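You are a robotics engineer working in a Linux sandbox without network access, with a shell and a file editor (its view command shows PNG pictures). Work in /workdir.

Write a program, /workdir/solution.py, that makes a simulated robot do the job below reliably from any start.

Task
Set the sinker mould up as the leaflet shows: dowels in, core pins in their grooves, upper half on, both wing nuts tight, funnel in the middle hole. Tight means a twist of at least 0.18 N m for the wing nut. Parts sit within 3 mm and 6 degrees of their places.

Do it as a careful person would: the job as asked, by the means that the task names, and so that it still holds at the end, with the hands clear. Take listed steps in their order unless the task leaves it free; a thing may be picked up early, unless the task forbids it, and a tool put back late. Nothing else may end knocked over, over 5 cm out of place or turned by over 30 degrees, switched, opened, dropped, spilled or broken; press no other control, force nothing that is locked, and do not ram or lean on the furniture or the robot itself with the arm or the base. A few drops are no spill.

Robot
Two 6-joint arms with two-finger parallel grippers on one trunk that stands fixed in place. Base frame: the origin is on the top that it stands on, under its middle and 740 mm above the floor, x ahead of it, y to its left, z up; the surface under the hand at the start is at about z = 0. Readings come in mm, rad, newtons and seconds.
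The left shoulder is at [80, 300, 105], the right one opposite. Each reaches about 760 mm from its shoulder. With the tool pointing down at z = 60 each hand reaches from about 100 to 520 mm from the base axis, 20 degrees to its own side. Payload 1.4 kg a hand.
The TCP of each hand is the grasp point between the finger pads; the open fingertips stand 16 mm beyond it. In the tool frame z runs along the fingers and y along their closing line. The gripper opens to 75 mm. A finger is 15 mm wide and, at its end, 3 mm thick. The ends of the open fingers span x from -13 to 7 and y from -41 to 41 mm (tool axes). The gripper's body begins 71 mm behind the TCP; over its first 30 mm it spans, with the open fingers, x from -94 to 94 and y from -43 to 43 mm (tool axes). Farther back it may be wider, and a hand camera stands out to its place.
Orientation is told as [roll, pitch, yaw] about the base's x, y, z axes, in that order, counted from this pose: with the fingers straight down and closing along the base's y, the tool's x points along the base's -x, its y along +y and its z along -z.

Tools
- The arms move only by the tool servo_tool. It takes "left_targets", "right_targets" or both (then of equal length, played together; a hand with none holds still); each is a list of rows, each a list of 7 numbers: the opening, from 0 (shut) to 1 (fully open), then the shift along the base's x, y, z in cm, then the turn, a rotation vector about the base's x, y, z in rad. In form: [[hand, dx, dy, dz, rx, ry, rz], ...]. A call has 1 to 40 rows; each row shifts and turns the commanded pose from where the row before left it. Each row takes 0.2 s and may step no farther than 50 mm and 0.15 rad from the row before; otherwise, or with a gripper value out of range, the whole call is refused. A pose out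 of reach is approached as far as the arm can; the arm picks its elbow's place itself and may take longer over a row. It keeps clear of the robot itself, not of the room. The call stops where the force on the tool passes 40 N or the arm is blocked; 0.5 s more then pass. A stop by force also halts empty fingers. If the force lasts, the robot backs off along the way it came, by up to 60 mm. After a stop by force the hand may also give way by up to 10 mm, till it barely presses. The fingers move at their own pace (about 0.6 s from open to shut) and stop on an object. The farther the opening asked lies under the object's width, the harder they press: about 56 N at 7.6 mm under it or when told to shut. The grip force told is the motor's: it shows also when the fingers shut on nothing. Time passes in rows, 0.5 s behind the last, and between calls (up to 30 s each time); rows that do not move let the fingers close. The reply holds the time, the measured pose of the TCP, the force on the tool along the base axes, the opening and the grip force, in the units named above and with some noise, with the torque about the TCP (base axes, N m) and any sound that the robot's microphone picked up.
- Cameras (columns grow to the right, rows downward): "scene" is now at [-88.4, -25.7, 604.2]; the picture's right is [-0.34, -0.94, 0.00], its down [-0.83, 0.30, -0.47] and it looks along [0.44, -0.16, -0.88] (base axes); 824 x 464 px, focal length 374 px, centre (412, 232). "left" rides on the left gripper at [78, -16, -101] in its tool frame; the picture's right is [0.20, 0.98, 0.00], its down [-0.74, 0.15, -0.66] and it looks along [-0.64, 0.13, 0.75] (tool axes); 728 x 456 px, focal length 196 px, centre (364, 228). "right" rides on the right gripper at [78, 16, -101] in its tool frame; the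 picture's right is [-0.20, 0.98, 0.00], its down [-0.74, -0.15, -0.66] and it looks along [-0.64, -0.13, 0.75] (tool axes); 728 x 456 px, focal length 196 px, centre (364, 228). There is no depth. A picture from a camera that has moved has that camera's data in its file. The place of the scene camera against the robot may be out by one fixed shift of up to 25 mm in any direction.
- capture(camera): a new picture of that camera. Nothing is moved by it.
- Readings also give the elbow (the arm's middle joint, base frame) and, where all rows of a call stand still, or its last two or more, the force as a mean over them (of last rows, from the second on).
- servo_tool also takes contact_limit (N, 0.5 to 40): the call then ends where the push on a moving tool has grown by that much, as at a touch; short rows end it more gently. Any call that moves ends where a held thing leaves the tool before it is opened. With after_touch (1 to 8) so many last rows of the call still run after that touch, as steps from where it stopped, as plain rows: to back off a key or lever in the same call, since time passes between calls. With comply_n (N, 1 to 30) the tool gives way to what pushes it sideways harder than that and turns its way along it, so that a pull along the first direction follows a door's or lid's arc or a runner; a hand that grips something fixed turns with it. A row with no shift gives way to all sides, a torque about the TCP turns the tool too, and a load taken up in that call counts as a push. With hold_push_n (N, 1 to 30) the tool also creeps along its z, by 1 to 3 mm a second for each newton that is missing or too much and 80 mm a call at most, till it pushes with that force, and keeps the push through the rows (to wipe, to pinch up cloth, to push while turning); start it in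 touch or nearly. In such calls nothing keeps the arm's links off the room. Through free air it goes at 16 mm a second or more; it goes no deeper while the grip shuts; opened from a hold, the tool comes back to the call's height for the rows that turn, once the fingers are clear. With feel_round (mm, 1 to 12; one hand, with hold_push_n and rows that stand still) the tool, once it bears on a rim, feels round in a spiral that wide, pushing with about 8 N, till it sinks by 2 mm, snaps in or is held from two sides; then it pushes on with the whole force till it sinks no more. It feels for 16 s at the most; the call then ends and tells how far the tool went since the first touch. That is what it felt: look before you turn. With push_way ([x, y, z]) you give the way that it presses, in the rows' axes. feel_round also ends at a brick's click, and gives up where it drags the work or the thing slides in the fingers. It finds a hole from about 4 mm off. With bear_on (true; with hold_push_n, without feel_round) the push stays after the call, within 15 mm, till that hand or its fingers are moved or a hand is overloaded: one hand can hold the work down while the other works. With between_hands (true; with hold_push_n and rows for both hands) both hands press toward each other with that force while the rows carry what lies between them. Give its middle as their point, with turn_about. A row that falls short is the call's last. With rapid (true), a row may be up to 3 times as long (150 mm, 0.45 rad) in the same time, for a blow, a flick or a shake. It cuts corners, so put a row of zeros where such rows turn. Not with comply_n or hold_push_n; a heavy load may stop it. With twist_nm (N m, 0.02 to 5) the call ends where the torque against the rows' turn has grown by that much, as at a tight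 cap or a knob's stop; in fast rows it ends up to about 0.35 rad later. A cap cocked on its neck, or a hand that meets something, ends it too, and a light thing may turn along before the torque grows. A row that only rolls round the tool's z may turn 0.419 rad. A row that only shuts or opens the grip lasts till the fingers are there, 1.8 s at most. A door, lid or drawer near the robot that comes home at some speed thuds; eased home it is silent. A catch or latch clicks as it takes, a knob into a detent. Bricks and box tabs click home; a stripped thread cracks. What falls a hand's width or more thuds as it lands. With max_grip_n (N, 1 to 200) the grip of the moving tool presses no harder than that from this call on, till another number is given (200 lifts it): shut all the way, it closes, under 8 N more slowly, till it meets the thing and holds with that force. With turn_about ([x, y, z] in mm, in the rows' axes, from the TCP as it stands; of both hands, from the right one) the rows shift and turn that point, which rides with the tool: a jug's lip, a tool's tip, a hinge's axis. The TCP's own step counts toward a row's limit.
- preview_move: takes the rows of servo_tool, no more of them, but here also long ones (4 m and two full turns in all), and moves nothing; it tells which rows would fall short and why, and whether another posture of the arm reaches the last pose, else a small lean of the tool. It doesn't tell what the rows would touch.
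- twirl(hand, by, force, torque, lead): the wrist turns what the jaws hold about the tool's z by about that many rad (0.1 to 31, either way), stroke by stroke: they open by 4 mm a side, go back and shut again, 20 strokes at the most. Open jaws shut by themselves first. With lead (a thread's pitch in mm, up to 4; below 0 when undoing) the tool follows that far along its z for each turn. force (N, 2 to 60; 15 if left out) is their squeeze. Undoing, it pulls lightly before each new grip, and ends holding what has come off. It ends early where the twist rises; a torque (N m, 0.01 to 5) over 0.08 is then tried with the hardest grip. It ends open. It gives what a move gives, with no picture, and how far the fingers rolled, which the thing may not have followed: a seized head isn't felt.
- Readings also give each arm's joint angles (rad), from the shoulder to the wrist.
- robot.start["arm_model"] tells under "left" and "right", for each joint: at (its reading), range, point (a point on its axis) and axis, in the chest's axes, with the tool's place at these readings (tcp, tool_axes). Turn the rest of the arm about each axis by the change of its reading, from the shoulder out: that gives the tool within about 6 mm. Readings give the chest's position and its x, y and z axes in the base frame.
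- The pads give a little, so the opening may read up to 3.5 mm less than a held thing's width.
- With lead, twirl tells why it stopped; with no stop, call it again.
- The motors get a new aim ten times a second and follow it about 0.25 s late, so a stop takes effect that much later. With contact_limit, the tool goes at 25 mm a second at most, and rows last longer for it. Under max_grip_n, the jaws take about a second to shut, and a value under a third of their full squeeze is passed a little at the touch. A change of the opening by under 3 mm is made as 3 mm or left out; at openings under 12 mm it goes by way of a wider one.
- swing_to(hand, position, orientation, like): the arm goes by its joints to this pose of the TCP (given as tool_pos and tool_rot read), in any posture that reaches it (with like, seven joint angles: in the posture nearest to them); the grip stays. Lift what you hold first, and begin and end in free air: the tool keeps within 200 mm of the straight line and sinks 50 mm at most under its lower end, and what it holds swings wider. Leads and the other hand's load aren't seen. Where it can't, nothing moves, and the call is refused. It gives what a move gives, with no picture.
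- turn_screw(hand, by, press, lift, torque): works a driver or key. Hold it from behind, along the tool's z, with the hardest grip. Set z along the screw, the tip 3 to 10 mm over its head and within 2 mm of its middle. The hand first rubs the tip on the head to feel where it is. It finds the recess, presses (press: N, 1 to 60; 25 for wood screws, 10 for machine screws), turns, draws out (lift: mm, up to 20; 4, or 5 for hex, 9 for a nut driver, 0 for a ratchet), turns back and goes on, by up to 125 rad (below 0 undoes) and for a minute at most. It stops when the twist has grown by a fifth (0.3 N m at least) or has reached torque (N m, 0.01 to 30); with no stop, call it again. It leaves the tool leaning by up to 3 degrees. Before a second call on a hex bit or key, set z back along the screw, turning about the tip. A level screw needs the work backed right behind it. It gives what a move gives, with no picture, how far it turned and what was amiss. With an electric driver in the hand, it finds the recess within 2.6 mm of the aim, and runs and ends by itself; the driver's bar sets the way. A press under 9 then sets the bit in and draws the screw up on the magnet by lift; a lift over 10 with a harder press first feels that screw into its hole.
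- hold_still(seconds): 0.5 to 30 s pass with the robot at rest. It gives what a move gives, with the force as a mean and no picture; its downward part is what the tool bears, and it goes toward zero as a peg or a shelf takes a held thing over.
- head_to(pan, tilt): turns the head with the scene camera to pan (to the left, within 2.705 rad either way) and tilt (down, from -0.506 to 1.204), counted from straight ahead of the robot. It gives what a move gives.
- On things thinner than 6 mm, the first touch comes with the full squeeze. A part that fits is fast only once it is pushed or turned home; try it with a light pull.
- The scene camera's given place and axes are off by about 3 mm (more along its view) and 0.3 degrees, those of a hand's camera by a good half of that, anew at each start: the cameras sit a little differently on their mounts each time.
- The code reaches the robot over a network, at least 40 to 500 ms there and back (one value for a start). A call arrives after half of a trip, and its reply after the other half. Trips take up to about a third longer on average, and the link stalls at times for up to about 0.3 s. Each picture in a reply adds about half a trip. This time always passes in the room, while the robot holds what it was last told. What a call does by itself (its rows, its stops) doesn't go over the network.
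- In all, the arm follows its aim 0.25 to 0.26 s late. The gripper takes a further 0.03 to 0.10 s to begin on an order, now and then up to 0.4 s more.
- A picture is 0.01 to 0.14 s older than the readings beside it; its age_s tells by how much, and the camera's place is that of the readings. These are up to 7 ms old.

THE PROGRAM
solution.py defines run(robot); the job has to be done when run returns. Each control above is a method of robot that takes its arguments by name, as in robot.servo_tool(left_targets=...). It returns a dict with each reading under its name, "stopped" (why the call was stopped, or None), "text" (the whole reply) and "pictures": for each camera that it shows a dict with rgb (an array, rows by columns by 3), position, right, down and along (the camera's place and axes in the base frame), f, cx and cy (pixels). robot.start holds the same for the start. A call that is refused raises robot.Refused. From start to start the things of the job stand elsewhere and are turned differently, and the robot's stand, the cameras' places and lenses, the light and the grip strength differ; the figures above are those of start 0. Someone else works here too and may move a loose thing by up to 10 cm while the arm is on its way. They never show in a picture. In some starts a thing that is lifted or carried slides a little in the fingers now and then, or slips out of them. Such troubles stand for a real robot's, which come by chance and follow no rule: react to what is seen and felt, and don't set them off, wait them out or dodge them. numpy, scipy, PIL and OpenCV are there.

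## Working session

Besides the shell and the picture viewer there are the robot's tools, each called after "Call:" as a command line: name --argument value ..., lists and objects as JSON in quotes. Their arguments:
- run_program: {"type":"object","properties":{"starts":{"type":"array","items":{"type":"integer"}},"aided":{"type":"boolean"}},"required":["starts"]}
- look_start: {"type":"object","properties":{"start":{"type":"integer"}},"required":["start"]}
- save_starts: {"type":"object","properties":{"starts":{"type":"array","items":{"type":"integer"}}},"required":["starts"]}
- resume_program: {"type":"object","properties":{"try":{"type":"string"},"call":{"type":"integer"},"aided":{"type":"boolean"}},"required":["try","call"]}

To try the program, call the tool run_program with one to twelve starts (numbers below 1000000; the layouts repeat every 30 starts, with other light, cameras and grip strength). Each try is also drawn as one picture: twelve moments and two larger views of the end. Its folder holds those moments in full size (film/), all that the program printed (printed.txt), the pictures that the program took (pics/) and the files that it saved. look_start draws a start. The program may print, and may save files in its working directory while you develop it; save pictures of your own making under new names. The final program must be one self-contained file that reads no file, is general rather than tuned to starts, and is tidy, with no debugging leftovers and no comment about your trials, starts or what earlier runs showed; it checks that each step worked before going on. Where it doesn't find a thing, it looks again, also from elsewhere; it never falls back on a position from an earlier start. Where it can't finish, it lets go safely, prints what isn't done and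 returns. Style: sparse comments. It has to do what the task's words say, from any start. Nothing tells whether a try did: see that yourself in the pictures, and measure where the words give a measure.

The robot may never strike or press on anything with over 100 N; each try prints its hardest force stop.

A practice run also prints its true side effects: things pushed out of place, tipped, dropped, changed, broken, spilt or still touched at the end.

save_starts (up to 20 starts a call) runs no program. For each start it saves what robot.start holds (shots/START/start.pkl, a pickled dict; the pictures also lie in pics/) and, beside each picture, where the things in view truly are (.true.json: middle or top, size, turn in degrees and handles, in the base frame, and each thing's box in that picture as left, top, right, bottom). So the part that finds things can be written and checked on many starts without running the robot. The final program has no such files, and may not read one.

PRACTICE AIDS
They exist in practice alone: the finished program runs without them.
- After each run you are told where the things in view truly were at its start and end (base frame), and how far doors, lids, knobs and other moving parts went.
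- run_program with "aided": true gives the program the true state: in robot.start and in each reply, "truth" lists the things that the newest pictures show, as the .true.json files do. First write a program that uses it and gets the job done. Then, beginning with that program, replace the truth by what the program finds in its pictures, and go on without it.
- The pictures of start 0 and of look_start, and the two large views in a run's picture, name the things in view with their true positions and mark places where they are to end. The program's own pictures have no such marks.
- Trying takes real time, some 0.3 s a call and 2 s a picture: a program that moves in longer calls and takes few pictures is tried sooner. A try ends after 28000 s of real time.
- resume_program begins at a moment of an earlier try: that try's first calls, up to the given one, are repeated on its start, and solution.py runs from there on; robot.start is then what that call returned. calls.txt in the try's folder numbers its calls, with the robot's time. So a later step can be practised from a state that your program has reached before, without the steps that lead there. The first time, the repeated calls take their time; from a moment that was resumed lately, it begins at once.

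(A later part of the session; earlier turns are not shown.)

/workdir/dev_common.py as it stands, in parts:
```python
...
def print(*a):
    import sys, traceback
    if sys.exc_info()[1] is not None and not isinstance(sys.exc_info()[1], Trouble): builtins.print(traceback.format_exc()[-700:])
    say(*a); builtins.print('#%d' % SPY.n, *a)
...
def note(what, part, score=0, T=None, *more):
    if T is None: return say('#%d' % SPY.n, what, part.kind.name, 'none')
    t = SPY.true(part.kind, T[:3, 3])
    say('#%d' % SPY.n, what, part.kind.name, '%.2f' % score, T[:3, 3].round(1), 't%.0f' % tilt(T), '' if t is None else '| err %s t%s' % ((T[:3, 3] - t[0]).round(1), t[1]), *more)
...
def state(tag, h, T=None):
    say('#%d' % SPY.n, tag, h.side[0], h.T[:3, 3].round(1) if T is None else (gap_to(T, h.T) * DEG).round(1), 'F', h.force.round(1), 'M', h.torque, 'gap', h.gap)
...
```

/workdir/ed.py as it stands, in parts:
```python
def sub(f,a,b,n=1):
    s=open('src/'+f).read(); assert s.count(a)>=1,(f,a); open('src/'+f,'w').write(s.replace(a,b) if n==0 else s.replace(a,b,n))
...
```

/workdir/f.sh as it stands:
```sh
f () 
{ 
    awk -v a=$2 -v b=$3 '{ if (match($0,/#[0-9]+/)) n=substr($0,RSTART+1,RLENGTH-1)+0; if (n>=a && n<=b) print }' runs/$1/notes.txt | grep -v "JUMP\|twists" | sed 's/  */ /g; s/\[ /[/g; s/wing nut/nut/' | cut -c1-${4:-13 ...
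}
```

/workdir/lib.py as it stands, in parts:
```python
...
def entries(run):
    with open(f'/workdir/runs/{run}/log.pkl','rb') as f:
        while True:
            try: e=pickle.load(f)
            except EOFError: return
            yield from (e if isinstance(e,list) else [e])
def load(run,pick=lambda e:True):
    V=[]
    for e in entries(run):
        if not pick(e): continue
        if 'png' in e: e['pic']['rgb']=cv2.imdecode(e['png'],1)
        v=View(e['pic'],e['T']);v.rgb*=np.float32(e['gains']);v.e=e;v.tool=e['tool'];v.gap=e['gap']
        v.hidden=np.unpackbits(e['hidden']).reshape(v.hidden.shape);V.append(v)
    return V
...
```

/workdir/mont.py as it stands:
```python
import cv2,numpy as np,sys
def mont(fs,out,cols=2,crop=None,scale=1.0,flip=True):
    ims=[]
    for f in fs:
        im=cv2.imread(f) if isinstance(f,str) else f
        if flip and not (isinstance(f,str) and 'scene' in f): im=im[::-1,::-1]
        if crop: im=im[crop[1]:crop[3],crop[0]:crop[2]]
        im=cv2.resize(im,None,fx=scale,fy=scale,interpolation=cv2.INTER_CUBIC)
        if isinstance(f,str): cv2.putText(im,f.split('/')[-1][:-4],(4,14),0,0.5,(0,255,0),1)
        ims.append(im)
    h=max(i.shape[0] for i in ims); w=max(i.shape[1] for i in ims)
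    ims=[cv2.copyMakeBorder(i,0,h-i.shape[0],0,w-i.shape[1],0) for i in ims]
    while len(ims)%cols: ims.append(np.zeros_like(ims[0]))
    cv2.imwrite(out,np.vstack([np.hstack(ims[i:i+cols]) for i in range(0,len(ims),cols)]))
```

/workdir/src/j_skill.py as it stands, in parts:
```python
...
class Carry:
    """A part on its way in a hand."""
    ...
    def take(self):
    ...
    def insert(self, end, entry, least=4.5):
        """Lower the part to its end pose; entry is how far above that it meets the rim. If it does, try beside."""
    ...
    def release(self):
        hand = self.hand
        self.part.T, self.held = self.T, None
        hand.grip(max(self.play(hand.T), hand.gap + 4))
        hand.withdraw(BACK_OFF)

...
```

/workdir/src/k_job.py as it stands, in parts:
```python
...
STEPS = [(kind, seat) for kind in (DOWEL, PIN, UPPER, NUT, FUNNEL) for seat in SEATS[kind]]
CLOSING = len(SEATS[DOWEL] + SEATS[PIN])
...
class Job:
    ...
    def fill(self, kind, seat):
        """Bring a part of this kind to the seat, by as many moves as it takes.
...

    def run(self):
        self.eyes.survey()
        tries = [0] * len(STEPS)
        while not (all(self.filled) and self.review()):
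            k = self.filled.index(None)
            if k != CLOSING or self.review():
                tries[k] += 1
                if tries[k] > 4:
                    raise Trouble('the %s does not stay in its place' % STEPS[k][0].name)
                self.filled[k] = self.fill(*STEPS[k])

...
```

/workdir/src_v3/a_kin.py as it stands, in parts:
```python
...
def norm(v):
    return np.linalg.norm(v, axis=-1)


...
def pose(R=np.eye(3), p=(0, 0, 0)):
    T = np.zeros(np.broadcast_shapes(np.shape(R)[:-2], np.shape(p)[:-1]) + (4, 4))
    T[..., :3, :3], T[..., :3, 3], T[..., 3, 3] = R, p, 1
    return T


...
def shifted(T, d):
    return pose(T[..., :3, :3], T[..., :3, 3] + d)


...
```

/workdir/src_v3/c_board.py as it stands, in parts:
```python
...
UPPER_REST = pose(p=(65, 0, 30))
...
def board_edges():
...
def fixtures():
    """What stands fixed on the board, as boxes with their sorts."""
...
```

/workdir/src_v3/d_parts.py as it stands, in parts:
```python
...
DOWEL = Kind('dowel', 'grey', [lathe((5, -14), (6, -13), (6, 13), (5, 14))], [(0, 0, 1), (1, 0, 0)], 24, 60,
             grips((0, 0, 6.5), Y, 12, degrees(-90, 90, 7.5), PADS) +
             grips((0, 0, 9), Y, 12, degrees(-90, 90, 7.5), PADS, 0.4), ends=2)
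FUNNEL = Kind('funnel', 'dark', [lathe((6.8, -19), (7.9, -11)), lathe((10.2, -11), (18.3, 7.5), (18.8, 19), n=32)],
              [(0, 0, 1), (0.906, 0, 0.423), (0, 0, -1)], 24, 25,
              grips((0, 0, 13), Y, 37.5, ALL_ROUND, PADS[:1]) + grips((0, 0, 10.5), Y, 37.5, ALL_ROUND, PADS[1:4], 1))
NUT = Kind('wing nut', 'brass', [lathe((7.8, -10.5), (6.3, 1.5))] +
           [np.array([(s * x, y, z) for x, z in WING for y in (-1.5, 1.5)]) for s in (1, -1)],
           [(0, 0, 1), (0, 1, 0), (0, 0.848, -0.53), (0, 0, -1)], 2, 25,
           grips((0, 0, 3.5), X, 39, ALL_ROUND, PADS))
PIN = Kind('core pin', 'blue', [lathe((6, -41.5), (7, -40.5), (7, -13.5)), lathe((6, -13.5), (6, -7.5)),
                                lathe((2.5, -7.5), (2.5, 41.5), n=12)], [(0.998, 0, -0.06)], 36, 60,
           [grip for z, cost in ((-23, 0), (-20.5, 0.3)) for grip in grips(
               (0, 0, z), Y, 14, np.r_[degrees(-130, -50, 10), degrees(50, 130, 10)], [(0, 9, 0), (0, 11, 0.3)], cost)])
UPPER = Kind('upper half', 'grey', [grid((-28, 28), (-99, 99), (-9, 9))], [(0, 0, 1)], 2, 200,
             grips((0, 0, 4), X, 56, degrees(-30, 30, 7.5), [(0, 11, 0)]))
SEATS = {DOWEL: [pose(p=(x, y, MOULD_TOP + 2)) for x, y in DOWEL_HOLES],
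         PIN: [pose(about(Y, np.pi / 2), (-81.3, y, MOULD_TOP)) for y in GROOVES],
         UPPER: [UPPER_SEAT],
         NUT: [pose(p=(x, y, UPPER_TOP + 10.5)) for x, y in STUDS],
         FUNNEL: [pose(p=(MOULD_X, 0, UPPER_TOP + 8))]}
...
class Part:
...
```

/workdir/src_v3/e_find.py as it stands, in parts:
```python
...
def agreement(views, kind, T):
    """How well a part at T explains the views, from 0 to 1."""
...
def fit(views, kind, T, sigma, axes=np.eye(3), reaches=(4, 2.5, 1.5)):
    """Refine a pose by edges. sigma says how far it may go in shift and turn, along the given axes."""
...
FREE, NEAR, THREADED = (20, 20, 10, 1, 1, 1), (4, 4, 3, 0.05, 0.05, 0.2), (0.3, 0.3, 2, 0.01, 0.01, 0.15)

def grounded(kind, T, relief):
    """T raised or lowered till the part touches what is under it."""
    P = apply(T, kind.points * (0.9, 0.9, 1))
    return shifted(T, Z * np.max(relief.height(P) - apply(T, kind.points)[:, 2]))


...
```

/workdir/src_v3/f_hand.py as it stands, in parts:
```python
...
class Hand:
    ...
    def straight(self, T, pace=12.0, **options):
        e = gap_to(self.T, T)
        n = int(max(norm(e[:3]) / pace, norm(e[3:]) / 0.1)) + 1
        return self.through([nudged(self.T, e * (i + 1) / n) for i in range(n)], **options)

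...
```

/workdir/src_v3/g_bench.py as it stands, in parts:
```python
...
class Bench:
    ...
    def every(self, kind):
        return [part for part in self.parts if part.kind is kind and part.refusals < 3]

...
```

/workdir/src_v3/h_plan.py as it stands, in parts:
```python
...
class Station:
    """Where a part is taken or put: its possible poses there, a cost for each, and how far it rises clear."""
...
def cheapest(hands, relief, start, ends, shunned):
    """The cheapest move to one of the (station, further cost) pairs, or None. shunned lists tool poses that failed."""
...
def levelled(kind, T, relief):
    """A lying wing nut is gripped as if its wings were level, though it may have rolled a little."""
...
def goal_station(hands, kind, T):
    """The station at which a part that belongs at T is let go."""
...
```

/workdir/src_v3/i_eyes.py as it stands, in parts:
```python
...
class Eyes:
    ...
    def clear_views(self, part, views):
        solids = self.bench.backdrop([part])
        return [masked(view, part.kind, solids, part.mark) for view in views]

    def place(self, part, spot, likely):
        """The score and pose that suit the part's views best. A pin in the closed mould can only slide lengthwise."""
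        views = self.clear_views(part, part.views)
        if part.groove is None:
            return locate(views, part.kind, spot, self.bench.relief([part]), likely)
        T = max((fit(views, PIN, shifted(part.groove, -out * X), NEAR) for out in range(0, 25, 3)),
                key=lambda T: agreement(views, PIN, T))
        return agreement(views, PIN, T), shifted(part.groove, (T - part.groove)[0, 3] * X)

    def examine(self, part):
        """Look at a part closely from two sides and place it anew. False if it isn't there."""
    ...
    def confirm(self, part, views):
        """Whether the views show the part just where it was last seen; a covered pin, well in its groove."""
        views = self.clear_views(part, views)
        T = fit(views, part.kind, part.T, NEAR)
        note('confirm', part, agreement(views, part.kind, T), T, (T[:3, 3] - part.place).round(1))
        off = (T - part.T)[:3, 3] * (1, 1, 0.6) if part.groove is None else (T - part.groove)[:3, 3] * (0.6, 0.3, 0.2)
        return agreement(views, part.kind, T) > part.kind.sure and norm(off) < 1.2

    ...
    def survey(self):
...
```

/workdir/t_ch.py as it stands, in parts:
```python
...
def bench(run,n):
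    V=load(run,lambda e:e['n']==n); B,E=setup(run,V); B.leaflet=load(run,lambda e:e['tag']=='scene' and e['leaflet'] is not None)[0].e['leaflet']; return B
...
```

```bash
cd /workdir && cat dev_sab2.py; sed -n 55,84p src/d_parts.py; ls runs/*/log.pkl | wc -l; ls runs/04[015]*/log.pkl runs/050*/log.pkl | wc -l; grep -h "confirm core" runs/050*/notes.txt | head -12; nproc
```

```text
DROP = {'dowel': 0.3, 'core pin': 0.15, 'upper half': 0.8, 'funnel': 0.3, 'wing nut': 0}
SLIDE = {'dowel': 0.0, 'core pin': 0.0, 'upper half': 0.0, 'funnel': 0.0, 'wing nut': 0.0}
_review = Job.review
def review(self):
    if all(self.filled) and 'pull' not in DONE:
        DONE.add('pull')
        k = 2 + int(rng().integers(4)); part, seat = self.filled[k], STEPS[k][1]
        hands, relief = self.bench.hands, self.bench.relief([part])
        part.groove = seat
        self.eyes.examine(part)
        keep = part.T
        move = cheapest(hands, relief, Station(PIN, levelled(PIN, part.T, relief), 0), [(goal_station(hands, PIN, seat), 0)], [])
        c = Carry(self.eyes, part, move)
        c.take(); d = rng().uniform(5, 14)
        c.hand.straight(shifted(c.hand.T, -d * X), 1.5); state('pulled', c.hand)
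        c.release(); part.T = keep; part.views = []
        print('SABOTAGE pull', k, round(d))
    return _review(self)
Job.review = review
             grips((0, 0, 9), Y, 12, degrees(-90, 90, 7.5), PADS, 0.4), ends=2)
FUNNEL = Kind('funnel', 'dark', [lathe((6.8, -19), (7.9, -11)), lathe((10.2, -11), (18.3, 7.5), (18.8, 19), n=32)],
              [(0, 0, 1), (0.906, 0, 0.423), (0, 0, -1)], 24, 25,
              grips((0, 0, 13), Y, 37.5, ALL_ROUND, PADS[:1]) + grips((0, 0, 10.5), Y, 37.5, ALL_ROUND, PADS[1:4], 1))
NUT = Kind('wing nut', 'brass', [lathe((7.8, -10.5), (6.3, 1.5))] +
           [np.array([(s * x, y, z) for x, z in WING for y in (-1.5, 1.5)]) for s in (1, -1)],
           [(0, 0, 1), (0, 1, 0), (0, 0.848, -0.53), (0, 0, -1)], 2, 25,
           grips((0, 0, 3.5), X, 39, ALL_ROUND, PADS))
PIN = Kind('core pin', 'blue', [lathe((6, -41.5), (7, -40.5), (7, -13.5)), lathe((6, -13.5), (6, -7.5)),
                                lathe((2.5, -7.5), (2.5, 41.5), n=12)], [(0.998, 0, -0.06)], 36, 60,
           [grip for z, cost in ((-23, 0), (-20.5, 0.3)) for grip in grips(
               (0, 0, z), Y, 14, np.r_[degrees(-130, -50, 10), degrees(50, 130, 10)], [(0, 9, 0), (0, 11, 0.3)], cost)])
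UPPER = Kind('upper half', 'grey', [grid((-28, 28), (-99, 99), (-9, 9))], [(0, 0, 1)], 2, 200,
             grips((0, 0, 4), X, 56, degrees(-30, 30, 7.5), [(0, 11, 0)]))


SEATS = {DOWEL: [pose(p=(x, y, MOULD_TOP + 2)) for x, y in DOWEL_HOLES],
         PIN: [pose(about(Y, np.pi / 2), (-81.3, y, MOULD_TOP)) for y in GROOVES],
         UPPER: [UPPER_SEAT],
         NUT: [pose(p=(x, y, UPPER_TOP + 10.5)) for x, y in STUDS],
         FUNNEL: [pose(p=(MOULD_X, 0, UPPER_TOP + 8))]}
STORED = {PIN: [pose(about(Y, np.pi / 2), (x, y, 28)) for x, y in PIN_RESTS], UPPER: [UPPER_REST]}


def homes(kind):
    """The poses in which the fixtures can hold a part of this kind."""
    heights = {DOWEL: (0, 5, 10), UPPER: (0, 8, 16, 24, 32), NUT: (0, 3.5, 7, 12)}.get(kind, [0])
    return STORED.get(kind, []) + [shifted(seat, z * Z) @ pose(about(Z, yaw)) for seat in SEATS[kind] for z in heights
                                   for yaw in (degrees(0, 165, 15) if kind is NUT else [0])]

147
19
#484 confirm core pin 0.71 [-80.3 -49.7  52. ] t91 | err [-0.3 -0.7  0. ] t90 [ 0.4 -0.1  0.9]
#484 confirm core pin 0.68 [-80.4 -17.   52.6] t90 | err [ 0.6 -0.   0.6] t90 [ 0.8 -0.1 -0.4]
#484 confirm core pin 0.70 [-80.8  16.2  52.2] t90 | err [-0.8  0.2  0.2] t90 [0.1 0.2 1. ]
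#484 confirm core pin 0.69 [-80.8  49.8  52.8] t90 | err [ 0.2 -0.2  0.8] t90 [ 0.6 -0.2  0.7]
#1147 confirm core pin 0.73 [-81.9 -49.6  52.7] t91 | err [-0.9  0.4  0.7] t90 [-1.2  0.   1.6]
#1147 confirm core pin 0.73 [-81.9 -16.7  54.1] t88 | err [-0.9  0.3  2.1] t90 [-0.7  0.2  1.1]
#1147 confirm core pin 0.72 [-82.2  16.1  52.8] t91 | err [-1.2  0.1  0.8] t90 [-1.3  0.1  1.5]
#1147 confirm core pin 0.70 [-83.   49.1  53. ] t91 | err [-1.   0.1  1. ] t90 [-1.6 -1.   0.9]
#301 confirm core pin 0.71 [-81.3 -49.9  51.7] t92 | err [-0.3  0.1 -0.3] t90 [ 0.8 -0.3  0.1]
#301 confirm core pin 0.72 [-80.6 -16.4  51.7] t92 | err [ 0.4 -0.4 -0.3] t90 [ 0.2 -0.   0.6]
#301 confirm core pin 0.72 [-80.6  17.1  51.6] t91 | err [ 0.4  0.1 -0.4] t90 [0.1 0.2 0.4]
#301 confirm core pin 0.72 [-80.3  50.2  51.8] t91 | err [ 0.7  0.2 -0.2] t90 [0.3 0.6 0.5]
2
```

```bash
cd /workdir && cat > t_cf.py <<'EOF'
from lib import *
import re,sys,os
KINDS={k.name:k for k in (DOWEL,PIN,UPPER,NUT,FUNNEL)}
class B(Bench):
    def __init__(s):
        s.parts,s.leaflet,s.hands,s.base=[],None,[],pose(p=(-340,0,0))
        s.fixed_edges, s.fixed_boxes = board_edges(), [solid for solid, _ in fixtures()]
def cases(runs):
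    for run in runs:
        ns=sorted({int(n) for n in re.findall(r'#(\d+) confirm core',open(f'runs/{run}/notes.txt').read())})
        if not ns: continue
        idx=[e['n'] for e in entries(run) if e['tag']!='scene']
        use={}
        for n in ns:
            last=[i for i in idx if i<=n][-2:]
            use[n]=last
        V=load(run,lambda e:e['tag']!='scene' and any(e['n'] in l for l in use.values()))
        for n,l in use.items():
            vs=[v for v in V if v.e['n'] in l]
            b=B()
            for name,T in vs[-1].e['parts']:
                if T is None: continue
                p=Part(KINDS[name],T);p.done=p.handled=norm(T[:2,3]-(-60,0))<100;b.parts.append(p)
            yield run,n,b,vs
if __name__=='__main__':
    runs=sorted(os.path.basename(os.path.dirname(f)) for f in glob.glob('runs/0[345]*/log.pkl'))[-44:]
    out=[]
    for run,n,b,vs in cases(runs):
        eyes=Eyes(b);closed=any(p.done for p in b.every(UPPER))
        for p in b.every(PIN):
            if not p.done: continue
            tr=[t['centre'] for v in vs for t in v.e['truth'] if t['name']=='core pin' and norm(t['centre']-p.place)<12]
            if not tr: continue
            seat=min(SEATS[PIN],key=lambda S:norm(S[:3,3]-p.place))
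            true=shifted(seat,(tr[0][0]-seat[0,3])*X)
            cv=eyes.clear_views(p,vs)
            prof=[agreement(cv,PIN,shifted(true,o*X)) for o in range(-8,9)]
            fits=[fit(cv,PIN,shifted(true,o*X),NEAR) for o in range(-8,9)]
            out.append(dict(run=run,n=n,closed=closed,true=true,prof=prof,fx=[(T-true)[:3,3] for T in fits],fa=[agreement(cv,PIN,T) for T in fits]))
    pickle.dump(out,open('/tmp/cf.pkl','wb'));print(len(out))
EOF
time python3 t_cf.py
```

```text
428
real	1m15.978s
user	1m3.031s
sys	0m3.332s
```

```bash
cd /workdir && grep -n "sure" src/d_parts.py; cat > /tmp/a.py <<'EOF'
import pickle,numpy as np
np.set_printoptions(precision=2,suppress=True,linewidth=170)
O=pickle.load(open('/tmp/cf.pkl','rb'))
for closed in (False,True):
    R=[o for o in O if o['closed']==closed]
    P=np.array([o['prof'] for o in R]);FX=np.array([o['fx'] for o in R]);FA=np.array([o['fa'] for o in R])
    print('closed',closed,len(R))
    print(' true x',np.percentile([o['true'][0,3] for o in R],[0,5,50,95,100]))
    print(' peak of profile',np.unique(P.argmax(1)-8,return_counts=True))
    for s in (0,2,3,4,6,8):
        print(' start +%d: fit x'%s,np.percentile(FX[:,8+s,0],[0,5,50,95,100]),'agr',np.percentile(FA[:,8+s],[0,5,50,95,100]))
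    for s in (0,1,2):
        k=np.arange(s,17,3);b=k[FA[:,k].argmax(1)]
        print(' multi',np.percentile(FX[np.arange(len(R)),b,0],[0,1,5,50,95,99,100]))
    b=P.argmax(1);print(' peak+fit',np.percentile(FX[np.arange(len(R)),b,0],[0,1,5,50,95,99,100]))
EOF
python3 /tmp/a.py
```

```text
44:        self.round, self.sure = spins > 2, 0.45 if name in ('dowel', 'core pin') else 0.55
closed False 236
 true x [-83.   -82.   -81.   -80.75 -80.  ]
 peak of profile (array([-2, -1,  0,  1]), array([  2,  64, 165,   5]))
 start +0: fit x [-1.99 -0.94 -0.04  0.72  0.96] agr [0.53 0.66 0.71 0.77 0.84]
 start +2: fit x [-2.69 -0.91 -0.02  0.76  2.66] agr [0.52 0.66 0.71 0.77 0.84]
 start +3: fit x [-1.33 -0.87  0.03  0.84  3.24] agr [0.45 0.65 0.71 0.76 0.83]
 start +4: fit x [-1.35 -0.62  0.23  2.05  4.01] agr [0.38 0.64 0.7  0.76 0.84]
 start +6: fit x [0.41 0.77 2.01 4.22 6.01] agr [0.28 0.53 0.65 0.71 0.76]
 start +8: fit x [2.55 3.33 4.61 6.28 8.01] agr [0.23 0.45 0.55 0.6  0.65]
 multi [-1.99 -1.36 -1.02 -0.05  0.69  0.87  0.95]
 multi [-1.99 -1.3  -0.96 -0.07  0.69  0.86  1.04]
 multi [-1.99 -1.37 -1.03 -0.07  0.69  0.91  0.96]
 peak+fit [-1.99 -1.33 -0.95 -0.05  0.69  0.87  0.96]
closed True 192
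 true x [-87. -83. -81. -81. -80.]
 peak of profile (array([-1,  0,  1,  2]), array([ 35, 122,  33,   2]))
 start +0: fit x [-1.85 -1.28 -0.31  0.86  1.52] agr [0.52 0.67 0.72 0.75 0.79]
 start +2: fit x [-1.97 -1.23 -0.28  0.92  1.55] agr [0.52 0.67 0.72 0.75 0.78]
 start +3: fit x [-1.73 -1.17 -0.26  0.93  1.57] agr [0.52 0.67 0.72 0.75 0.78]
 start +4: fit x [-0.96 -0.83 -0.09  1.8   3.95] agr [0.52 0.63 0.72 0.75 0.78]
 start +6: fit x [-0.41  0.84  3.56  5.26  7.05] agr [0.42 0.51 0.62 0.71 0.78]
 start +8: fit x [2.26 3.41 5.25 7.09 8.75] agr [0.39 0.44 0.56 0.65 0.68]
 multi [-2.06 -1.53 -1.1  -0.26  0.93  1.4   1.9 ]
 multi [-1.91 -1.57 -1.25 -0.26  0.97  1.31  1.5 ]
 multi [-1.66 -1.54 -1.2  -0.27  0.91  1.52  1.64]
 peak+fit [-1.86 -1.77 -1.31 -0.31  0.87  1.3   1.54]
```

```bash
cd /workdir && cat > /tmp/e.py <<'EOF'
import sys; sys.path.insert(0,'/workdir')
from ed import *
sub('e_find.py', '''def grounded(kind, T, relief):''', '''def slid(views, T):
    """The best pose for a pin that may have slid out of its groove from T."""
    return max((fit(views, PIN, shifted(T, -out * X), NEAR) for out in range(0, 25, 3)),
               key=lambda S: agreement(views, PIN, S))


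def grounded(kind, T, relief):''')
sub('i_eyes.py', '''        T = max((fit(views, PIN, shifted(part.groove, -out * X), NEAR) for out in range(0, 25, 3)),
                key=lambda T: agreement(views, PIN, T))
''', '''        T = slid(views, part.groove)
''')
sub('i_eyes.py', '''        T = fit(views, part.kind, part.T, NEAR)
        note('confirm\'''', '''        T = slid(views, part.T) if part.kind is PIN else fit(views, part.kind, part.T, NEAR)
        note('confirm\'''')
sub('k_job.py', '''    def run(self):
        self.eyes.survey()
''', '''    def reopen(self):
        """Take the upper half off again, so that what belongs under it can be put right."""
        self.filled[CLOSING].done, self.filled[CLOSING] = False, None
        for part in self.bench.every(PIN):
            part.groove = None
        self.fill(UPPER, UPPER_REST).done = False

    def run(self):
        self.eyes.survey()
''')
sub('k_job.py', '''            if k != CLOSING or self.review():
''', '''            if k < CLOSING and self.filled[CLOSING] and not any(self.filled[CLOSING + 1:]):
                self.reopen()
            elif k not in (CLOSING, CLOSING + 1) or self.review():
''')
EOF
python3 /tmp/e.py; cat > dev_sab3.py <<'EOF'

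DONE = set()
_review = Job.review
def review(self):
    closed = self.filled[CLOSING]
    if closed and 'pull' not in DONE:
        DONE.add('pull')
        g = np.random.default_rng(int(abs(self.bench.robot.start['left_tool_pos'][0] * 10 + self.bench.robot.start['right_tool_pos'][2] * 10)))
        k = 2 + int(g.integers(4)); part, seat = self.filled[k], STEPS[k][1]
        hands, relief = self.bench.hands, self.bench.relief([part])
        part.groove = seat
        self.eyes.examine(part)
        keep = part.T
        move = cheapest(hands, relief, Station(PIN, levelled(PIN, part.T, relief), 0), [(goal_station(hands, PIN, seat), 0)], [])
        c = Carry(self.eyes, part, move)
        c.take(); d = g.uniform(5, 10)
        c.hand.straight(shifted(c.hand.T, -d * X), 1.5); state('pulled', c.hand)
        c.release(); part.T = keep; part.views = []
        print('SABOTAGE pull', k, round(d))
    ok = _review(self)
    if closed and ok: raise RuntimeError('cap')
    return ok
Job.review = review
EOF
./mk.sh dev_common.py dev_sab3.py; sed -n '/def review/,/def finish/p' src/k_job.py
```

```text
    def review(self):
        """Look over what is in place and could still move; what has shifted counts as not done. True if nothing has."""
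        views, count, closed = [], self.filled.count(None), self.filled[CLOSING]
        for _ in range(2):
            views += [view for view in [self.eyes.glance(vec(MOULD_X - 15, 0, MOULD_TOP), 90, None, views)] if view]
        for k, (part, (kind, seat)) in enumerate(zip(self.filled, STEPS)):
            if part and not (closed and kind in (DOWEL, UPPER)):
                part.groove = seat if closed and kind is PIN else None
                part.done = self.eyes.confirm(part, views) or (self.eyes.examine(part) and seated(part, seat))
                if not part.done:
                    self.filled[k], part.tight = None, False
        return self.filled.count(None) == count

    def reopen(self):
        """Take the upper half off again, so that what belongs under it can be put right."""
        self.filled[CLOSING].done, self.filled[CLOSING] = False, None
        for part in self.bench.every(PIN):
            part.groove = None
        self.fill(UPPER, UPPER_REST).done = False

    def run(self):
        self.eyes.survey()
        tries = [0] * len(STEPS)
        while not (all(self.filled) and self.review()):
            k = self.filled.index(None)
            if k < CLOSING and self.filled[CLOSING] and not any(self.filled[CLOSING + 1:]):
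                self.reopen()
            elif k not in (CLOSING, CLOSING + 1) or self.review():
                tries[k] += 1
                if tries[k] > 4:
                    raise Trouble('the %s does not stay in its place' % STEPS[k][0].name)
                self.filled[k] = self.fill(*STEPS[k])

    def finish(self):
```

Call:
run_program --starts '[385,382,386,381]' --aided true

```text
start 385: the program ran to its end; ended at 464 s after 343 calls; force stops 0; side effects: none; picture: runs/052_start385/film.png
truly, at the start (base frame, mm): core pin middle [267.0, 260.0, 28.0], turned -90.0 degrees; core pin middle [267.0, 210.0, 28.0], turned -90.0 degrees; core pin middle [382.0, 260.0, 28.0], turned -90.0 degrees; core pin middle [382.0, 210.0, 28.0], turned -90.0 degrees; steel dowel middle [322.0, -278.0, 14.0], turned 84.0 degrees; steel dowel middle [429.0, -197.0, 28.0], turned -79.0 degrees; upper mould half middle [405.0, 50.0, 30.0], turned -90.0 degrees; pouring funnel middle [170.0, -197.0, 19.0], turned -33.0 degrees; wing nut middle [476.0, 1.0, 22.0], turned -24.0 degrees; wing nut middle [341.0, -223.0, 11.0], turned -133.0 degrees; casting board middle [340.0, 50.0, 14.0], turned -90.0 degrees; sinker mould middle [266.0, 50.0, 49.0], turned -90.0 degrees; mould leaflet middle [618.0, 42.0, 133.0], turned -92.0 degrees
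truly, at the end (base frame, mm): core pin middle [259.0, 67.0, 52.0], turned -91.0 degrees; core pin middle [259.0, 1.0, 52.0], turned -90.0 degrees; core pin middle [258.0, 99.0, 52.0], turned -89.0 degrees; core pin middle [259.0, 33.0, 52.0], turned -90.0 degrees; steel dowel middle [264.0, 118.0, 54.0], turned 109.0 degrees; steel dowel middle [296.0, -18.0, 54.0], turned -80.0 degrees; upper mould half middle [280.0, 50.0, 61.0], turned -90.0 degrees; pouring funnel middle [118.0, -115.0, 15.0], turned -18.0 degrees; wing nut middle [474.0, 2.0, 22.0], turned -24.0 degrees; wing nut middle [341.0, -223.0, 11.0], turned -133.0 degrees; sinker mould middle [266.0, 50.0, 49.0], turned -90.0 degrees; casting board middle [340.0, 50.0, 14.0], turned -90.0 degrees; mould leaflet middle [618.0, 42.0, 133.0], turned -92.0 degrees
#339 SABOTAGE pull 5 6
Traceback (most recent call last):
  File "solution.py", line 2331, in run
    pr.runcall(_run, robot) if pr else _run(robot)
                                       ~~~~^^^^^^^
  File "solution.py", line 2241, in run
    job.run()
    ~~~~~~~^^
  File "solution.py", line 2222, in run
    elif k not in (CLOSING, CLOSING + 1) or self.review():
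                                            ~~~~~~~~~~~^^
  File "solution.py", line 2358, in review
    if closed and ok: raise RuntimeError('cap')
                      ^^^^^^^^^^^^^^^^^^^^^^^^^
RuntimeError: cap

#343 cap

start 382: the program ran to its end; ended at 478 s after 326 calls; force stops 0; side effects: none; picture: runs/052_start382/film.png
truly, at the start (base frame, mm): core pin middle [267.0, 210.0, 28.0], turned -90.0 degrees; core pin middle [267.0, 160.0, 28.0], turned -90.0 degrees; core pin middle [382.0, 210.0, 28.0], turned -90.0 degrees; core pin middle [382.0, 160.0, 28.0], turned -90.0 degrees; steel dowel middle [209.0, -139.0, 28.0], turned -100.0 degrees; steel dowel middle [452.0, -256.0, 28.0], turned 40.0 degrees; upper mould half middle [405.0, 0.0, 30.0], turned -90.0 degrees; pouring funnel middle [488.0, -128.0, 33.0], turned 90.0 degrees; wing nut middle [241.0, -280.0, 11.0], turned 163.0 degrees; wing nut middle [330.0, -161.0, 22.0], turned 51.0 degrees; casting board middle [340.0, 0.0, 14.0], turned -90.0 degrees; sinker mould middle [266.0, 0.0, 49.0], turned -90.0 degrees; mould leaflet middle [625.0, -6.0, 133.0], turned -89.0 degrees
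truly, at the end (base frame, mm): core pin middle [259.0, 17.0, 52.0], turned -90.0 degrees; core pin middle [258.0, -49.0, 52.0], turned -90.0 degrees; core pin middle [257.0, 50.0, 52.0], turned -90.0 degrees; core pin middle [259.0, -16.0, 52.0], turned -90.0 degrees; steel dowel middle [296.0, -68.0, 54.0], turned -119.0 degrees; steel dowel middle [264.0, 68.0, 54.0], turned 38.0 degrees; upper mould half middle [281.0, 1.0, 61.0], turned -90.0 degrees; pouring funnel middle [488.0, -128.0, 33.0], turned 90.0 degrees; wing nut middle [241.0, -280.0, 11.0], turned 163.0 degrees; wing nut middle [329.0, -163.0, 22.0], turned 51.0 degrees; sinker mould middle [266.0, 0.0, 49.0], turned -90.0 degrees; casting board middle [340.0, 0.0, 14.0], turned -90.0 degrees; mould leaflet middle [625.0, -6.0, 133.0], turned -89.0 degrees
#294 Setback: the upper half slipped out of the fingers.
#322 SABOTAGE pull 5 6
Traceback (most recent call last):
  File "solution.py", line 2331, in run
    pr.runcall(_run, robot) if pr else _run(robot)
                                       ~~~~^^^^^^^
  File "solution.py", line 2241, in run
    job.run()
    ~~~~~~~^^
  File "solution.py", line 2222, in run
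    elif k not in (CLOSING, CLOSING + 1) or self.review():
                                            ~~~~~~~~~~~^^
  File "solution.py", line 2358, in review
    if closed and ok: raise RuntimeError('cap')
                      ^^^^^^^^^^^^^^^^^^^^^^^^^
RuntimeError: cap

#326 cap

start 386: the program ran to its end; ended at 594 s after 471 calls; force stops 0; side effects: none; picture: runs/052_start386/film.png
truly, at the start (base frame, mm): core pin middle [267.0, 310.0, 28.0], turned -90.0 degrees; core pin middle [267.0, 260.0, 28.0], turned -90.0 degrees; core pin middle [382.0, 310.0, 28.0], turned -90.0 degrees; core pin middle [382.0, 260.0, 28.0], turned -90.0 degrees; steel dowel middle [413.0, -148.0, 28.0], turned -156.0 degrees; steel dowel middle [464.0, -144.0, 28.0], turned -3.0 degrees; upper mould half middle [405.0, 100.0, 30.0], turned -90.0 degrees; pouring funnel middle [201.0, -81.0, 33.0], turned -74.0 degrees; wing nut middle [193.0, -145.0, 22.0], turned 20.0 degrees; wing nut middle [358.0, -204.0, 8.0], turned 90.0 degrees; casting board middle [340.0, 100.0, 14.0], turned -90.0 degrees; sinker mould middle [266.0, 100.0, 49.0], turned -90.0 degrees; mould leaflet middle [618.0, 57.0, 133.0], turned -93.0 degrees
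truly, at the end (base frame, mm): core pin middle [258.0, 117.0, 52.0], turned -90.0 degrees; core pin middle [258.0, 50.0, 52.0], turned -90.0 degrees; core pin middle [259.0, 150.0, 52.0], turned -90.0 degrees; core pin middle [258.0, 84.0, 52.0], turned -90.0 degrees; steel dowel middle [296.0, 32.0, 54.0], turned -150.0 degrees; steel dowel middle [264.0, 168.0, 54.0], turned -133.0 degrees; upper mould half middle [279.0, 101.0, 61.0], turned -90.0 degrees; pouring funnel middle [201.0, -81.0, 33.0], turned -74.0 degrees; wing nut middle [156.0, -132.0, 8.0], turned 74.0 degrees; wing nut middle [358.0, -204.0, 8.0], turned 90.0 degrees; sinker mould middle [266.0, 100.0, 49.0], turned -90.0 degrees; casting board middle [340.0, 100.0, 14.0], turned -90.0 degrees; mould leaflet middle [618.0, 57.0, 133.0], turned -93.0 degrees
#111 Setback: the dowel is not where it was.
#353 SABOTAGE pull 5 6
Traceback (most recent call last):
  File "solution.py", line 2331, in run
    pr.runcall(_run, robot) if pr else _run(robot)
                                       ~~~~^^^^^^^
  File "solution.py", line 2241, in run
    job.run()
    ~~~~~~~^^
  File "solution.py", line 2222, in run
    elif k not in (CLOSING, CLOSING + 1) or self.review():
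                                            ~~~~~~~~~~~^^
  File "solution.py", line 2358, in review
    if closed and ok: raise RuntimeError('cap')
                      ^^^^^^^^^^^^^^^^^^^^^^^^^
RuntimeError: cap

#471 cap

start 381: the program ran to its end; ended at 533 s after 350 calls; force stops 0; side effects: none; picture: runs/052_start381/film.png
truly, at the start (base frame, mm): core pin middle [267.0, 110.0, 28.0], turned -90.0 degrees; core pin middle [267.0, 60.0, 28.0], turned -90.0 degrees; core pin middle [382.0, 110.0, 28.0], turned -90.0 degrees; core pin middle [382.0, 60.0, 28.0], turned -90.0 degrees; steel dowel middle [179.0, 41.0, 14.0], turned -125.0 degrees; steel dowel middle [209.0, -335.0, 28.0], turned 99.0 degrees; upper mould half middle [405.0, -100.0, 30.0], turned -90.0 degrees; pouring funnel middle [486.0, -226.0, 33.0], turned -108.0 degrees; wing nut middle [512.0, -79.0, 8.0], turned -128.0 degrees; wing nut middle [298.0, -411.0, 8.0], turned -17.0 degrees; casting board middle [340.0, -100.0, 14.0], turned -90.0 degrees; sinker mould middle [266.0, -100.0, 49.0], turned -90.0 degrees; mould leaflet middle [628.0, -163.0, 133.0], turned -91.0 degrees
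truly, at the end (base frame, mm): core pin middle [259.0, -84.0, 52.0], turned -90.0 degrees; core pin middle [259.0, -150.0, 52.0], turned -90.0 degrees; core pin middle [259.0, -51.0, 52.0], turned -90.0 degrees; core pin middle [259.0, -117.0, 52.0], turned -90.0 degrees; steel dowel middle [264.0, -32.0, 54.0], turned 90.0 degrees; steel dowel middle [296.0, -168.0, 54.0], turned 63.0 degrees; upper mould half middle [280.0, -101.0, 61.0], turned -90.0 degrees; pouring funnel middle [486.0, -226.0, 33.0], turned -108.0 degrees; wing nut middle [512.0, -79.0, 8.0], turned -128.0 degrees; wing nut middle [239.0, -429.0, 8.0], turned -10.0 degrees; sinker mould middle [266.0, -100.0, 49.0], turned -90.0 degrees; casting board middle [340.0, -100.0, 14.0], turned -90.0 degrees; mould leaflet middle [628.0, -163.0, 133.0], turned -91.0 degrees
#345 SABOTAGE pull 3 6
Traceback (most recent call last):
  File "solution.py", line 2331, in run
    pr.runcall(_run, robot) if pr else _run(robot)
                                       ~~~~^^^^^^^
  File "solution.py", line 2241, in run
    job.run()
    ~~~~~~~^^
  File "solution.py", line 2222, in run
    elif k not in (CLOSING, CLOSING + 1) or self.review():
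                                            ~~~~~~~~~~~^^
  File "solution.py", line 2358, in review
    if closed and ok: raise RuntimeError('cap')
                      ^^^^^^^^^^^^^^^^^^^^^^^^^
RuntimeError: cap

#350 cap
```

```bash
cd /workdir && . ./f.sh; f 052_start382 268 330 150; echo; f 052_start386 345 471 120 | grep -v "hover\|at grip\|refresh"
```

```text
#272 at grip 17.3 miss [1.1 1.2 -0.3] shift [-0. -0. -0.] roll -0
#273 shut 56 l [-0.9 0.3 -1.3 -0.1 0.2 0.2] F [-1. 1.4 0.3] M [0.06 0.17 -0.01] gap 55.7
#276 lifted upper half 0.00 [65.6 -1.5 58.3] t1 | err [-0.4 -0.5 1.3] t1 [-1.02 0. 14.05]
#278 brought upper half 0.00 [-60.7 -0.3 108.1] t2 | err [0.3 -0.3 2.1] t1
#287 hover upper half 0.00 [-61.6 -0. 98.9] t0 | err [0.4 -1. 5.9] t1 [-1.6 -0. 2.9]
#292 hover upper half 0.00 [-59.8 0.4 94.6] t0 | err [0.2 -0.6 5.6] t0 [0.2 0.4 -1.4]
#293 sunk l [0.6 0.5 24. 0.3 0.1 -0. ] F [0.7 -1.3 -4. ] M [0.01 -0.04 0. ] gap 55.7
 #294 servo_tool STOP stopped in row 7 (left hand): the held thing left the tool; the commanded pose is now the measured one []
Setback: the upper half slipped out of the fingers.
#298 examine upper half 0.94 [-59.1 0.4 61.8] t0 | err [-0.1 -0.6 0.8] t0
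#300 examine upper half 0.93 [-59.1 0.5 61.8] t0 | err [-0.1 -0.5 0.8] t0
#302 examine core pin 0.69 [-79.6 49.5 52. ] t90 | err [1.4 -0.5 0. ] t90
#304 examine core pin 0.65 [-82.2 49.5 52. ] t90 | err [-1.2 -0.5 0. ] t90
#306 examine core pin 0.64 [-81. 49.5 52. ] t90 | err [-0. -0.5 0. ] t90
#309 refresh core pin 0.60 [-79.7 49.9 52.4] t91 | err [1.3 -0.1 0.4] t90
#315 at grip 10.8 miss [-1.8 -0.1 1.2] shift [0. -0. -0.] roll -89
#316 shut 14 r [-0.8 -0. -0.3 -0.1 0. -0. ] F [-0.4 -1.6 0.2] M [0.02 0. -0.03] gap 12.3
#319 lifted core pin 0.00 [-78.8 49.8 52.7] t91 | err [2.2 -0.2 0.7] t90 [25.3 0. 13.54]
#320 pulled r [-109.1 50.5 62.1] F [1. -0.5 1.2] M [0.03 0.09 0.01] gap 12.3
SABOTAGE pull 5 6
#326 confirm core pin 0.73 [-81.6 -49.3 52.2] t90 | err [0.4 -0.3 0.2] t90 [0.6 0.9 -0.3]
#326 confirm core pin 0.74 [-80.5 -16.3 51.5] t92 | err [0.5 -0.3 -0.5] t90 [0.1 -0.1 0.3]
#326 confirm core pin 0.74 [-80.7 16.6 51.3] t92 | err [0.3 -0.4 -0.7] t90 [0.1 0.2 0.1]
#326 confirm core pin 0.72 [-82.6 50. 52.2] t91 | err [0.4 -0. 0.2] t90 [-1.6 0.5 0.2]
cap
RSS 505 CPU 42

#347 shut 14 l [0.3 0.5 -1.4 0. 0.2 0.2] F [-0.9 0.4 0.4] M [-0.01 0.02 0.01] gap 12.6
#350 lifted core pin 0.00 [-81.5 49.8 51.9] t91 | err [-0.5 0.8 -0.1] t90 [-18.63 0. 21.9 ]
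#351 pulled l [-115.8 48.6 57.8] F [1.9 -0.2 -0.1] M [-0.01 0.03 -0.06] gap 12.6
SABOTAGE pull 5 6
#357 confirm core pin 0.73 [-81.9 -49.9 53.3] t89 | err [-0.9 0.1 1.3] t90 [-0.6 -0.7 0.6]
#357 confirm core pin 0.72 [-82. -17.1 52.4] t91 | err [-1. -0.1 0.4] t90 [-1.2 -0.2 1.4]
#357 confirm core pin 0.72 [-81.9 16.7 52.5] t91 | err [-0.9 -0.3 0.5] t90 [-1.6 0.1 1.4]
#357 confirm core pin 0.74 [-87.3 48.8 52.8] t91 | err [-0.3 -0.2 0.8] t90 [-5.2 -0.7 0.8]
#359 examine core pin 0.64 [-87.8 49.5 52. ] t90 | err [-0.8 0.5 0. ] t90
#361 examine core pin 0.65 [-87.1 49.5 52. ] t90 | err [-0.1 0.5 0. ] t90
#363 examine core pin 0.68 [-87.3 49.5 52. ] t90 | err [-0.3 0.5 0. ] t90
#365 examine upper half 0.94 [-60.4 0.5 61.4] t1 | err [0.6 0.5 0.4] t0
#367 examine upper half 0.89 [-60.6 0.4 61.8] t0 | err [0.4 0.4 0.8] t0
PLAN upper half 4.8 left 56 -60,0,76 y-90 p0 r0 -> 65,0,44 y-89 p0 r0 True
#376 shut 56 l [0.6 0.4 0. 0.3 -0.2 -0. ] F [-0.6 0.8 0.6] M [0.08 0.12 0.03] gap 55.8
#379 lifted upper half 0.00 [-59.7 -1.8 94.1] t1 | err [0.3 -0.8 1.1] t1 [-0.12 0. 15.94]
#381 brought upper half 0.00 [59.5 -2.9 72.6] t1 | err [-0.5 0.1 -0.4] t1
#387 sunk l [-0.9 1.5 22.7 0.4 0.5 0. ] F [2.1 -1.9 -3.5] M [0.01 0.02 0.04] gap 55.8
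#389 in upper half 0.00 [63.3 1.6 30.7] t0 | err [0.3 -0.4 0.7] t0
#393 examine upper half 1.02 [63.4 2.2 30.3] t0 | err [0.4 0.2 0.3] t0
#395 examine upper half 1.03 [63.4 2.2 30.2] t0 | err [0.4 0.2 0.2] t0
#397 examine core pin 0.74 [-84.4 48.3 47.7] t90 | err [2.6 -0.7 -4.3] t90
#399 examine core pin 0.72 [-86.1 48.4 50.1] t92 | err [0.9 -0.6 -1.9] t90
PLAN core pin 6.0 left 14 -110,48,61 y0 p8 r0 -> -108,49,62 y0 p10 r0 True
#408 shut 14 l [-0.5 0.2 -0.4 0.1 -0. 0. ] F [-0.2 0.1 0.6] M [0.03 -0.03 -0.01] gap 12.2
#411 lifted core pin 0.00 [-85.9 49.5 49.7] t92 | err [1.1 0.5 -2.3] t90 [-23.34 0. 15.27]
#412 pushed core pin 0.00 [-82.1 49.4 49.4] t92 | err [4.9 0.4 -2.6] t90 [-1.3 1.7 0.8]
#413 pushed core pin 0.00 [-79.6 49.8 49.4] t92 | err [7.4 0.8 -2.6] t90 [-1.7 1.4 0.6]
#417 examine core pin 0.75 [-78.6 49.9 48. ] t91 | err [2.4 -0.1 -4. ] t90
#419 examine core pin 0.74 [-80.2 49.4 51.2] t91 | err [0.8 -0.6 -0.8] t90
#423 confirm dowel 0.67 [-43.8 -68.1 53.4] t1 | err [0.2 -0.1 -0.6] t0 [0.4 0.2 -0.8]
#423 confirm dowel 0.68 [-76. 68.2 54.3] t1 | err [-0. 0.2 0.3] t0 [-0.3 -0.3 -0.2]
#423 confirm core pin 0.68 [-81.7 -49.9 51.8] t90 | err [0.3 0.1 -0.2] t90 [-0.4 -0.8 -0.9]
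#423 confirm core pin 0.68 [-81.8 -17.2 49.9] t93 | err [0.2 -0.2 -2.1] t90 [-1. -0.3 -1.1]
#425 examine core pin 0.74 [-80.2 -16.4 48.1] t91 | err [1.8 0.6 -3.9] t90
#427 examine core pin 0.73 [-82. -17.1 51.1] t92 | err [-0. -0.1 -0.9] t90
#427 confirm core pin 0.68 [-81.8 17.1 50.2] t92 | err [0.2 0.1 -1.8] t90 [-1.5 0.5 -0.8]
#429 examine core pin 0.75 [-84.8 14.6 47.1] t88 | err [-2.8 -2.4 -4.9] t90
#431 examine core pin 0.73 [-82. 16.9 50.8] t92 | err [0. -0.1 -1.2] t90
#431 confirm core pin 0.69 [-80.2 49.8 51. ] t92 | err [0.8 -0.2 -1. ] t90 [-0. 0.5 -0.2]
#433 examine upper half 1.02 [63.5 2.1 30. ] t0 | err [0.5 0.1 -0. ] t0
#435 examine upper half 1.03 [63.4 2.1 30.1] t0 | err [0.4 0.1 0.1] t0
PLAN upper half 5.1 left 56 63,2,45 y-89 p0 r0 -> -60,0,75 y-89 p0 r0 True
#444 shut 56 l [0.1 0.3 0.2 0.1 -0.1 0.1] F [-0.9 0.8 1.2] M [0.06 0.15 0.02] gap 55.8
#447 lifted upper half 0.00 [63.3 2.2 55.5] t1 | err [0.3 0.2 0.5] t1 [1.81 0. 16.34]
#449 brought upper half 0.00 [-61.7 -2. 109.6] t1 | err [0.3 0. 0.6] t1
#459 sunk l [-0.5 0.5 23.9 0.1 0.2 -0.2] F [1.2 -1.5 -3.5] M [0.02 0.02 -0.01] gap 55.8
#461 in upper half 0.00 [-60.9 0.7 61.1] t0 | err [0.1 -0.3 0.1] t0
#465 examine upper half 0.95 [-61. -0.2 60.7] t0 | err [0. -1.2 -0.3] t0
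#467 examine upper half 0.90 [-61. 0.1 61.3] t0 | err [0. -0.9 0.3] t0
#471 confirm core pin 0.72 [-81.9 -50.2 53.2] t90 | err [0.1 -0.2 1.2] t90 [-0.7 -1. 0.5]
#471 confirm core pin 0.69 [-81.8 -17. 52.6] t91 | err [0.2 -1. 0.6] t90 [0.2 0.1 1.5]
#471 confirm core pin 0.69 [-81.9 16.6 52.5] t92 | err [0.1 -0.4 0.5] t90 [0.1 -0.3 1.7]
#471 confirm core pin 0.72 [-81. 49.6 52.6] t91 | err [0. -0.4 0.6] t90 [-0.8 0.2 1.4]
cap
RSS 488 CPU 74
```

```bash
cd /workdir && sed -n 1,55p src/d_parts.py; grep -h "upper half" runs/0[345]*/notes.txt | grep "^#[0-9]* \(hover\|in \|brought\)" | sed 's/.*err \[//; s/\].*//' | awk '{print int($3+0.5)}' | sort -n | uniq -c | tr '\n' ';'; grep -l "upper half slipped\|upper half does not" runs/*/printed.txt | tr '\n' ' '
```

```text
# ---------------------------------------------------------------- the loose parts; each has its axis along z

def lathe(*profile, n=20):
    return np.array([(r * np.cos(t), r * np.sin(t), z) for r, z in profile for t in circle(n)])


def skin(piece, step):
    """Points about a step apart on a convex piece."""
    faces = ConvexHull(piece).equations
    P = grid(*(np.linspace(a, b, int((b - a) / step) + 2) for a, b in zip(piece.min(0), piece.max(0))))
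    height = P @ faces[:, :3].T + faces[:, 3]
    face, height = faces[height.argmax(1), :3], height.max(1)
    return (P - height[:, None] * face)[abs(height) < 0.45 * step]


def resting(pieces, up):
    """The pose in which a part lies on z = 0 with this direction of its own upward."""
    R = about(Y, np.pi) if up[2] < -0.99 else swing(unit(up), Z)
    return pose(R, (0, 0, -(np.vstack(pieces) @ R.T)[:, 2].min()))


def degrees(first, last, step):
    return np.radians(np.arange(first, last + step / 2, step))


def grips(anchor, closing, width, leans, pads, cost=0.0):
    """Tool poses in a part's frame, with a point (x, z) of the pad at the anchor, leaning about the closing line."""
    return [(pose(swing(Y, closing) @ about(Y, lean) @ DOWN, anchor) @ pose(p=(-x, 0, -z)), width, cost + extra)
            for lean in leans for x, z, extra in pads]


class Kind:
    """Convex pieces, resting poses, symmetries and grips of one sort of part."""

    def __init__(self, name, colour, pieces, ups, spins, force, holds, ends=1):
        self.name, self.colour, self.pieces, self.force = name, colour, pieces, force
        self.mistaken = ('grey', 'dark', 'blue') if colour in ('grey', 'dark') else (colour,)
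        self.points = np.vstack(pieces)
        self.radius, self.mark = norm(self.points).max(), -27.5 * Z * (colour == 'blue')
        self.cloud = np.vstack([skin(piece, 4 + self.radius / 10) for piece in pieces])
        self.rests = [resting(pieces, vec(*up)) for up in ups]
        self.round, self.sure = spins > 2, 0.45 if name in ('dowel', 'core pin') else 0.55
        self.alike = np.array([pose(about(X, a) @ about(Z, b)) for a in circle(ends) for b in circle(spins)])
        self.grips, self.widths, self.costs = (np.array(column) for column in zip(*holds))


PADS = [(0, 7, 0.0), (0, 9.5, 0.3), (1.5, 10, 0.5), (-1.5, 10, 0.5), (2, 11.5, 1.2), (-2, 11.5, 1.2)]
ALL_ROUND = degrees(-180, 172.5, 7.5)
WING = vec((6.5, -9), (13, -6.5), (19.5, 1.5), (19.5, 4), (17.5, 9.5), (14.5, 10.5), (10, 8.5), (6.5, 1.5))

DOWEL = Kind('dowel', 'grey', [lathe((5, -14), (6, -13), (6, 13), (5, 14))], [(0, 0, 1), (1, 0, 0)], 24, 60,
             grips((0, 0, 6.5), Y, 12, degrees(-90, 90, 7.5), PADS) +
             grips((0, 0, 9), Y, 12, degrees(-90, 90, 7.5), PADS, 0.4), ends=2)
    209 0;    124 1;     24 2;      3 3;      4 6;      3 7;      1 8;runs/031_start49/printed.txt runs/035_start95/printed.txt runs/036_start128/printed.txt runs/037_start159/printed.txt runs/051_start385/printed.txt runs/052_start382/printed.txt 
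```

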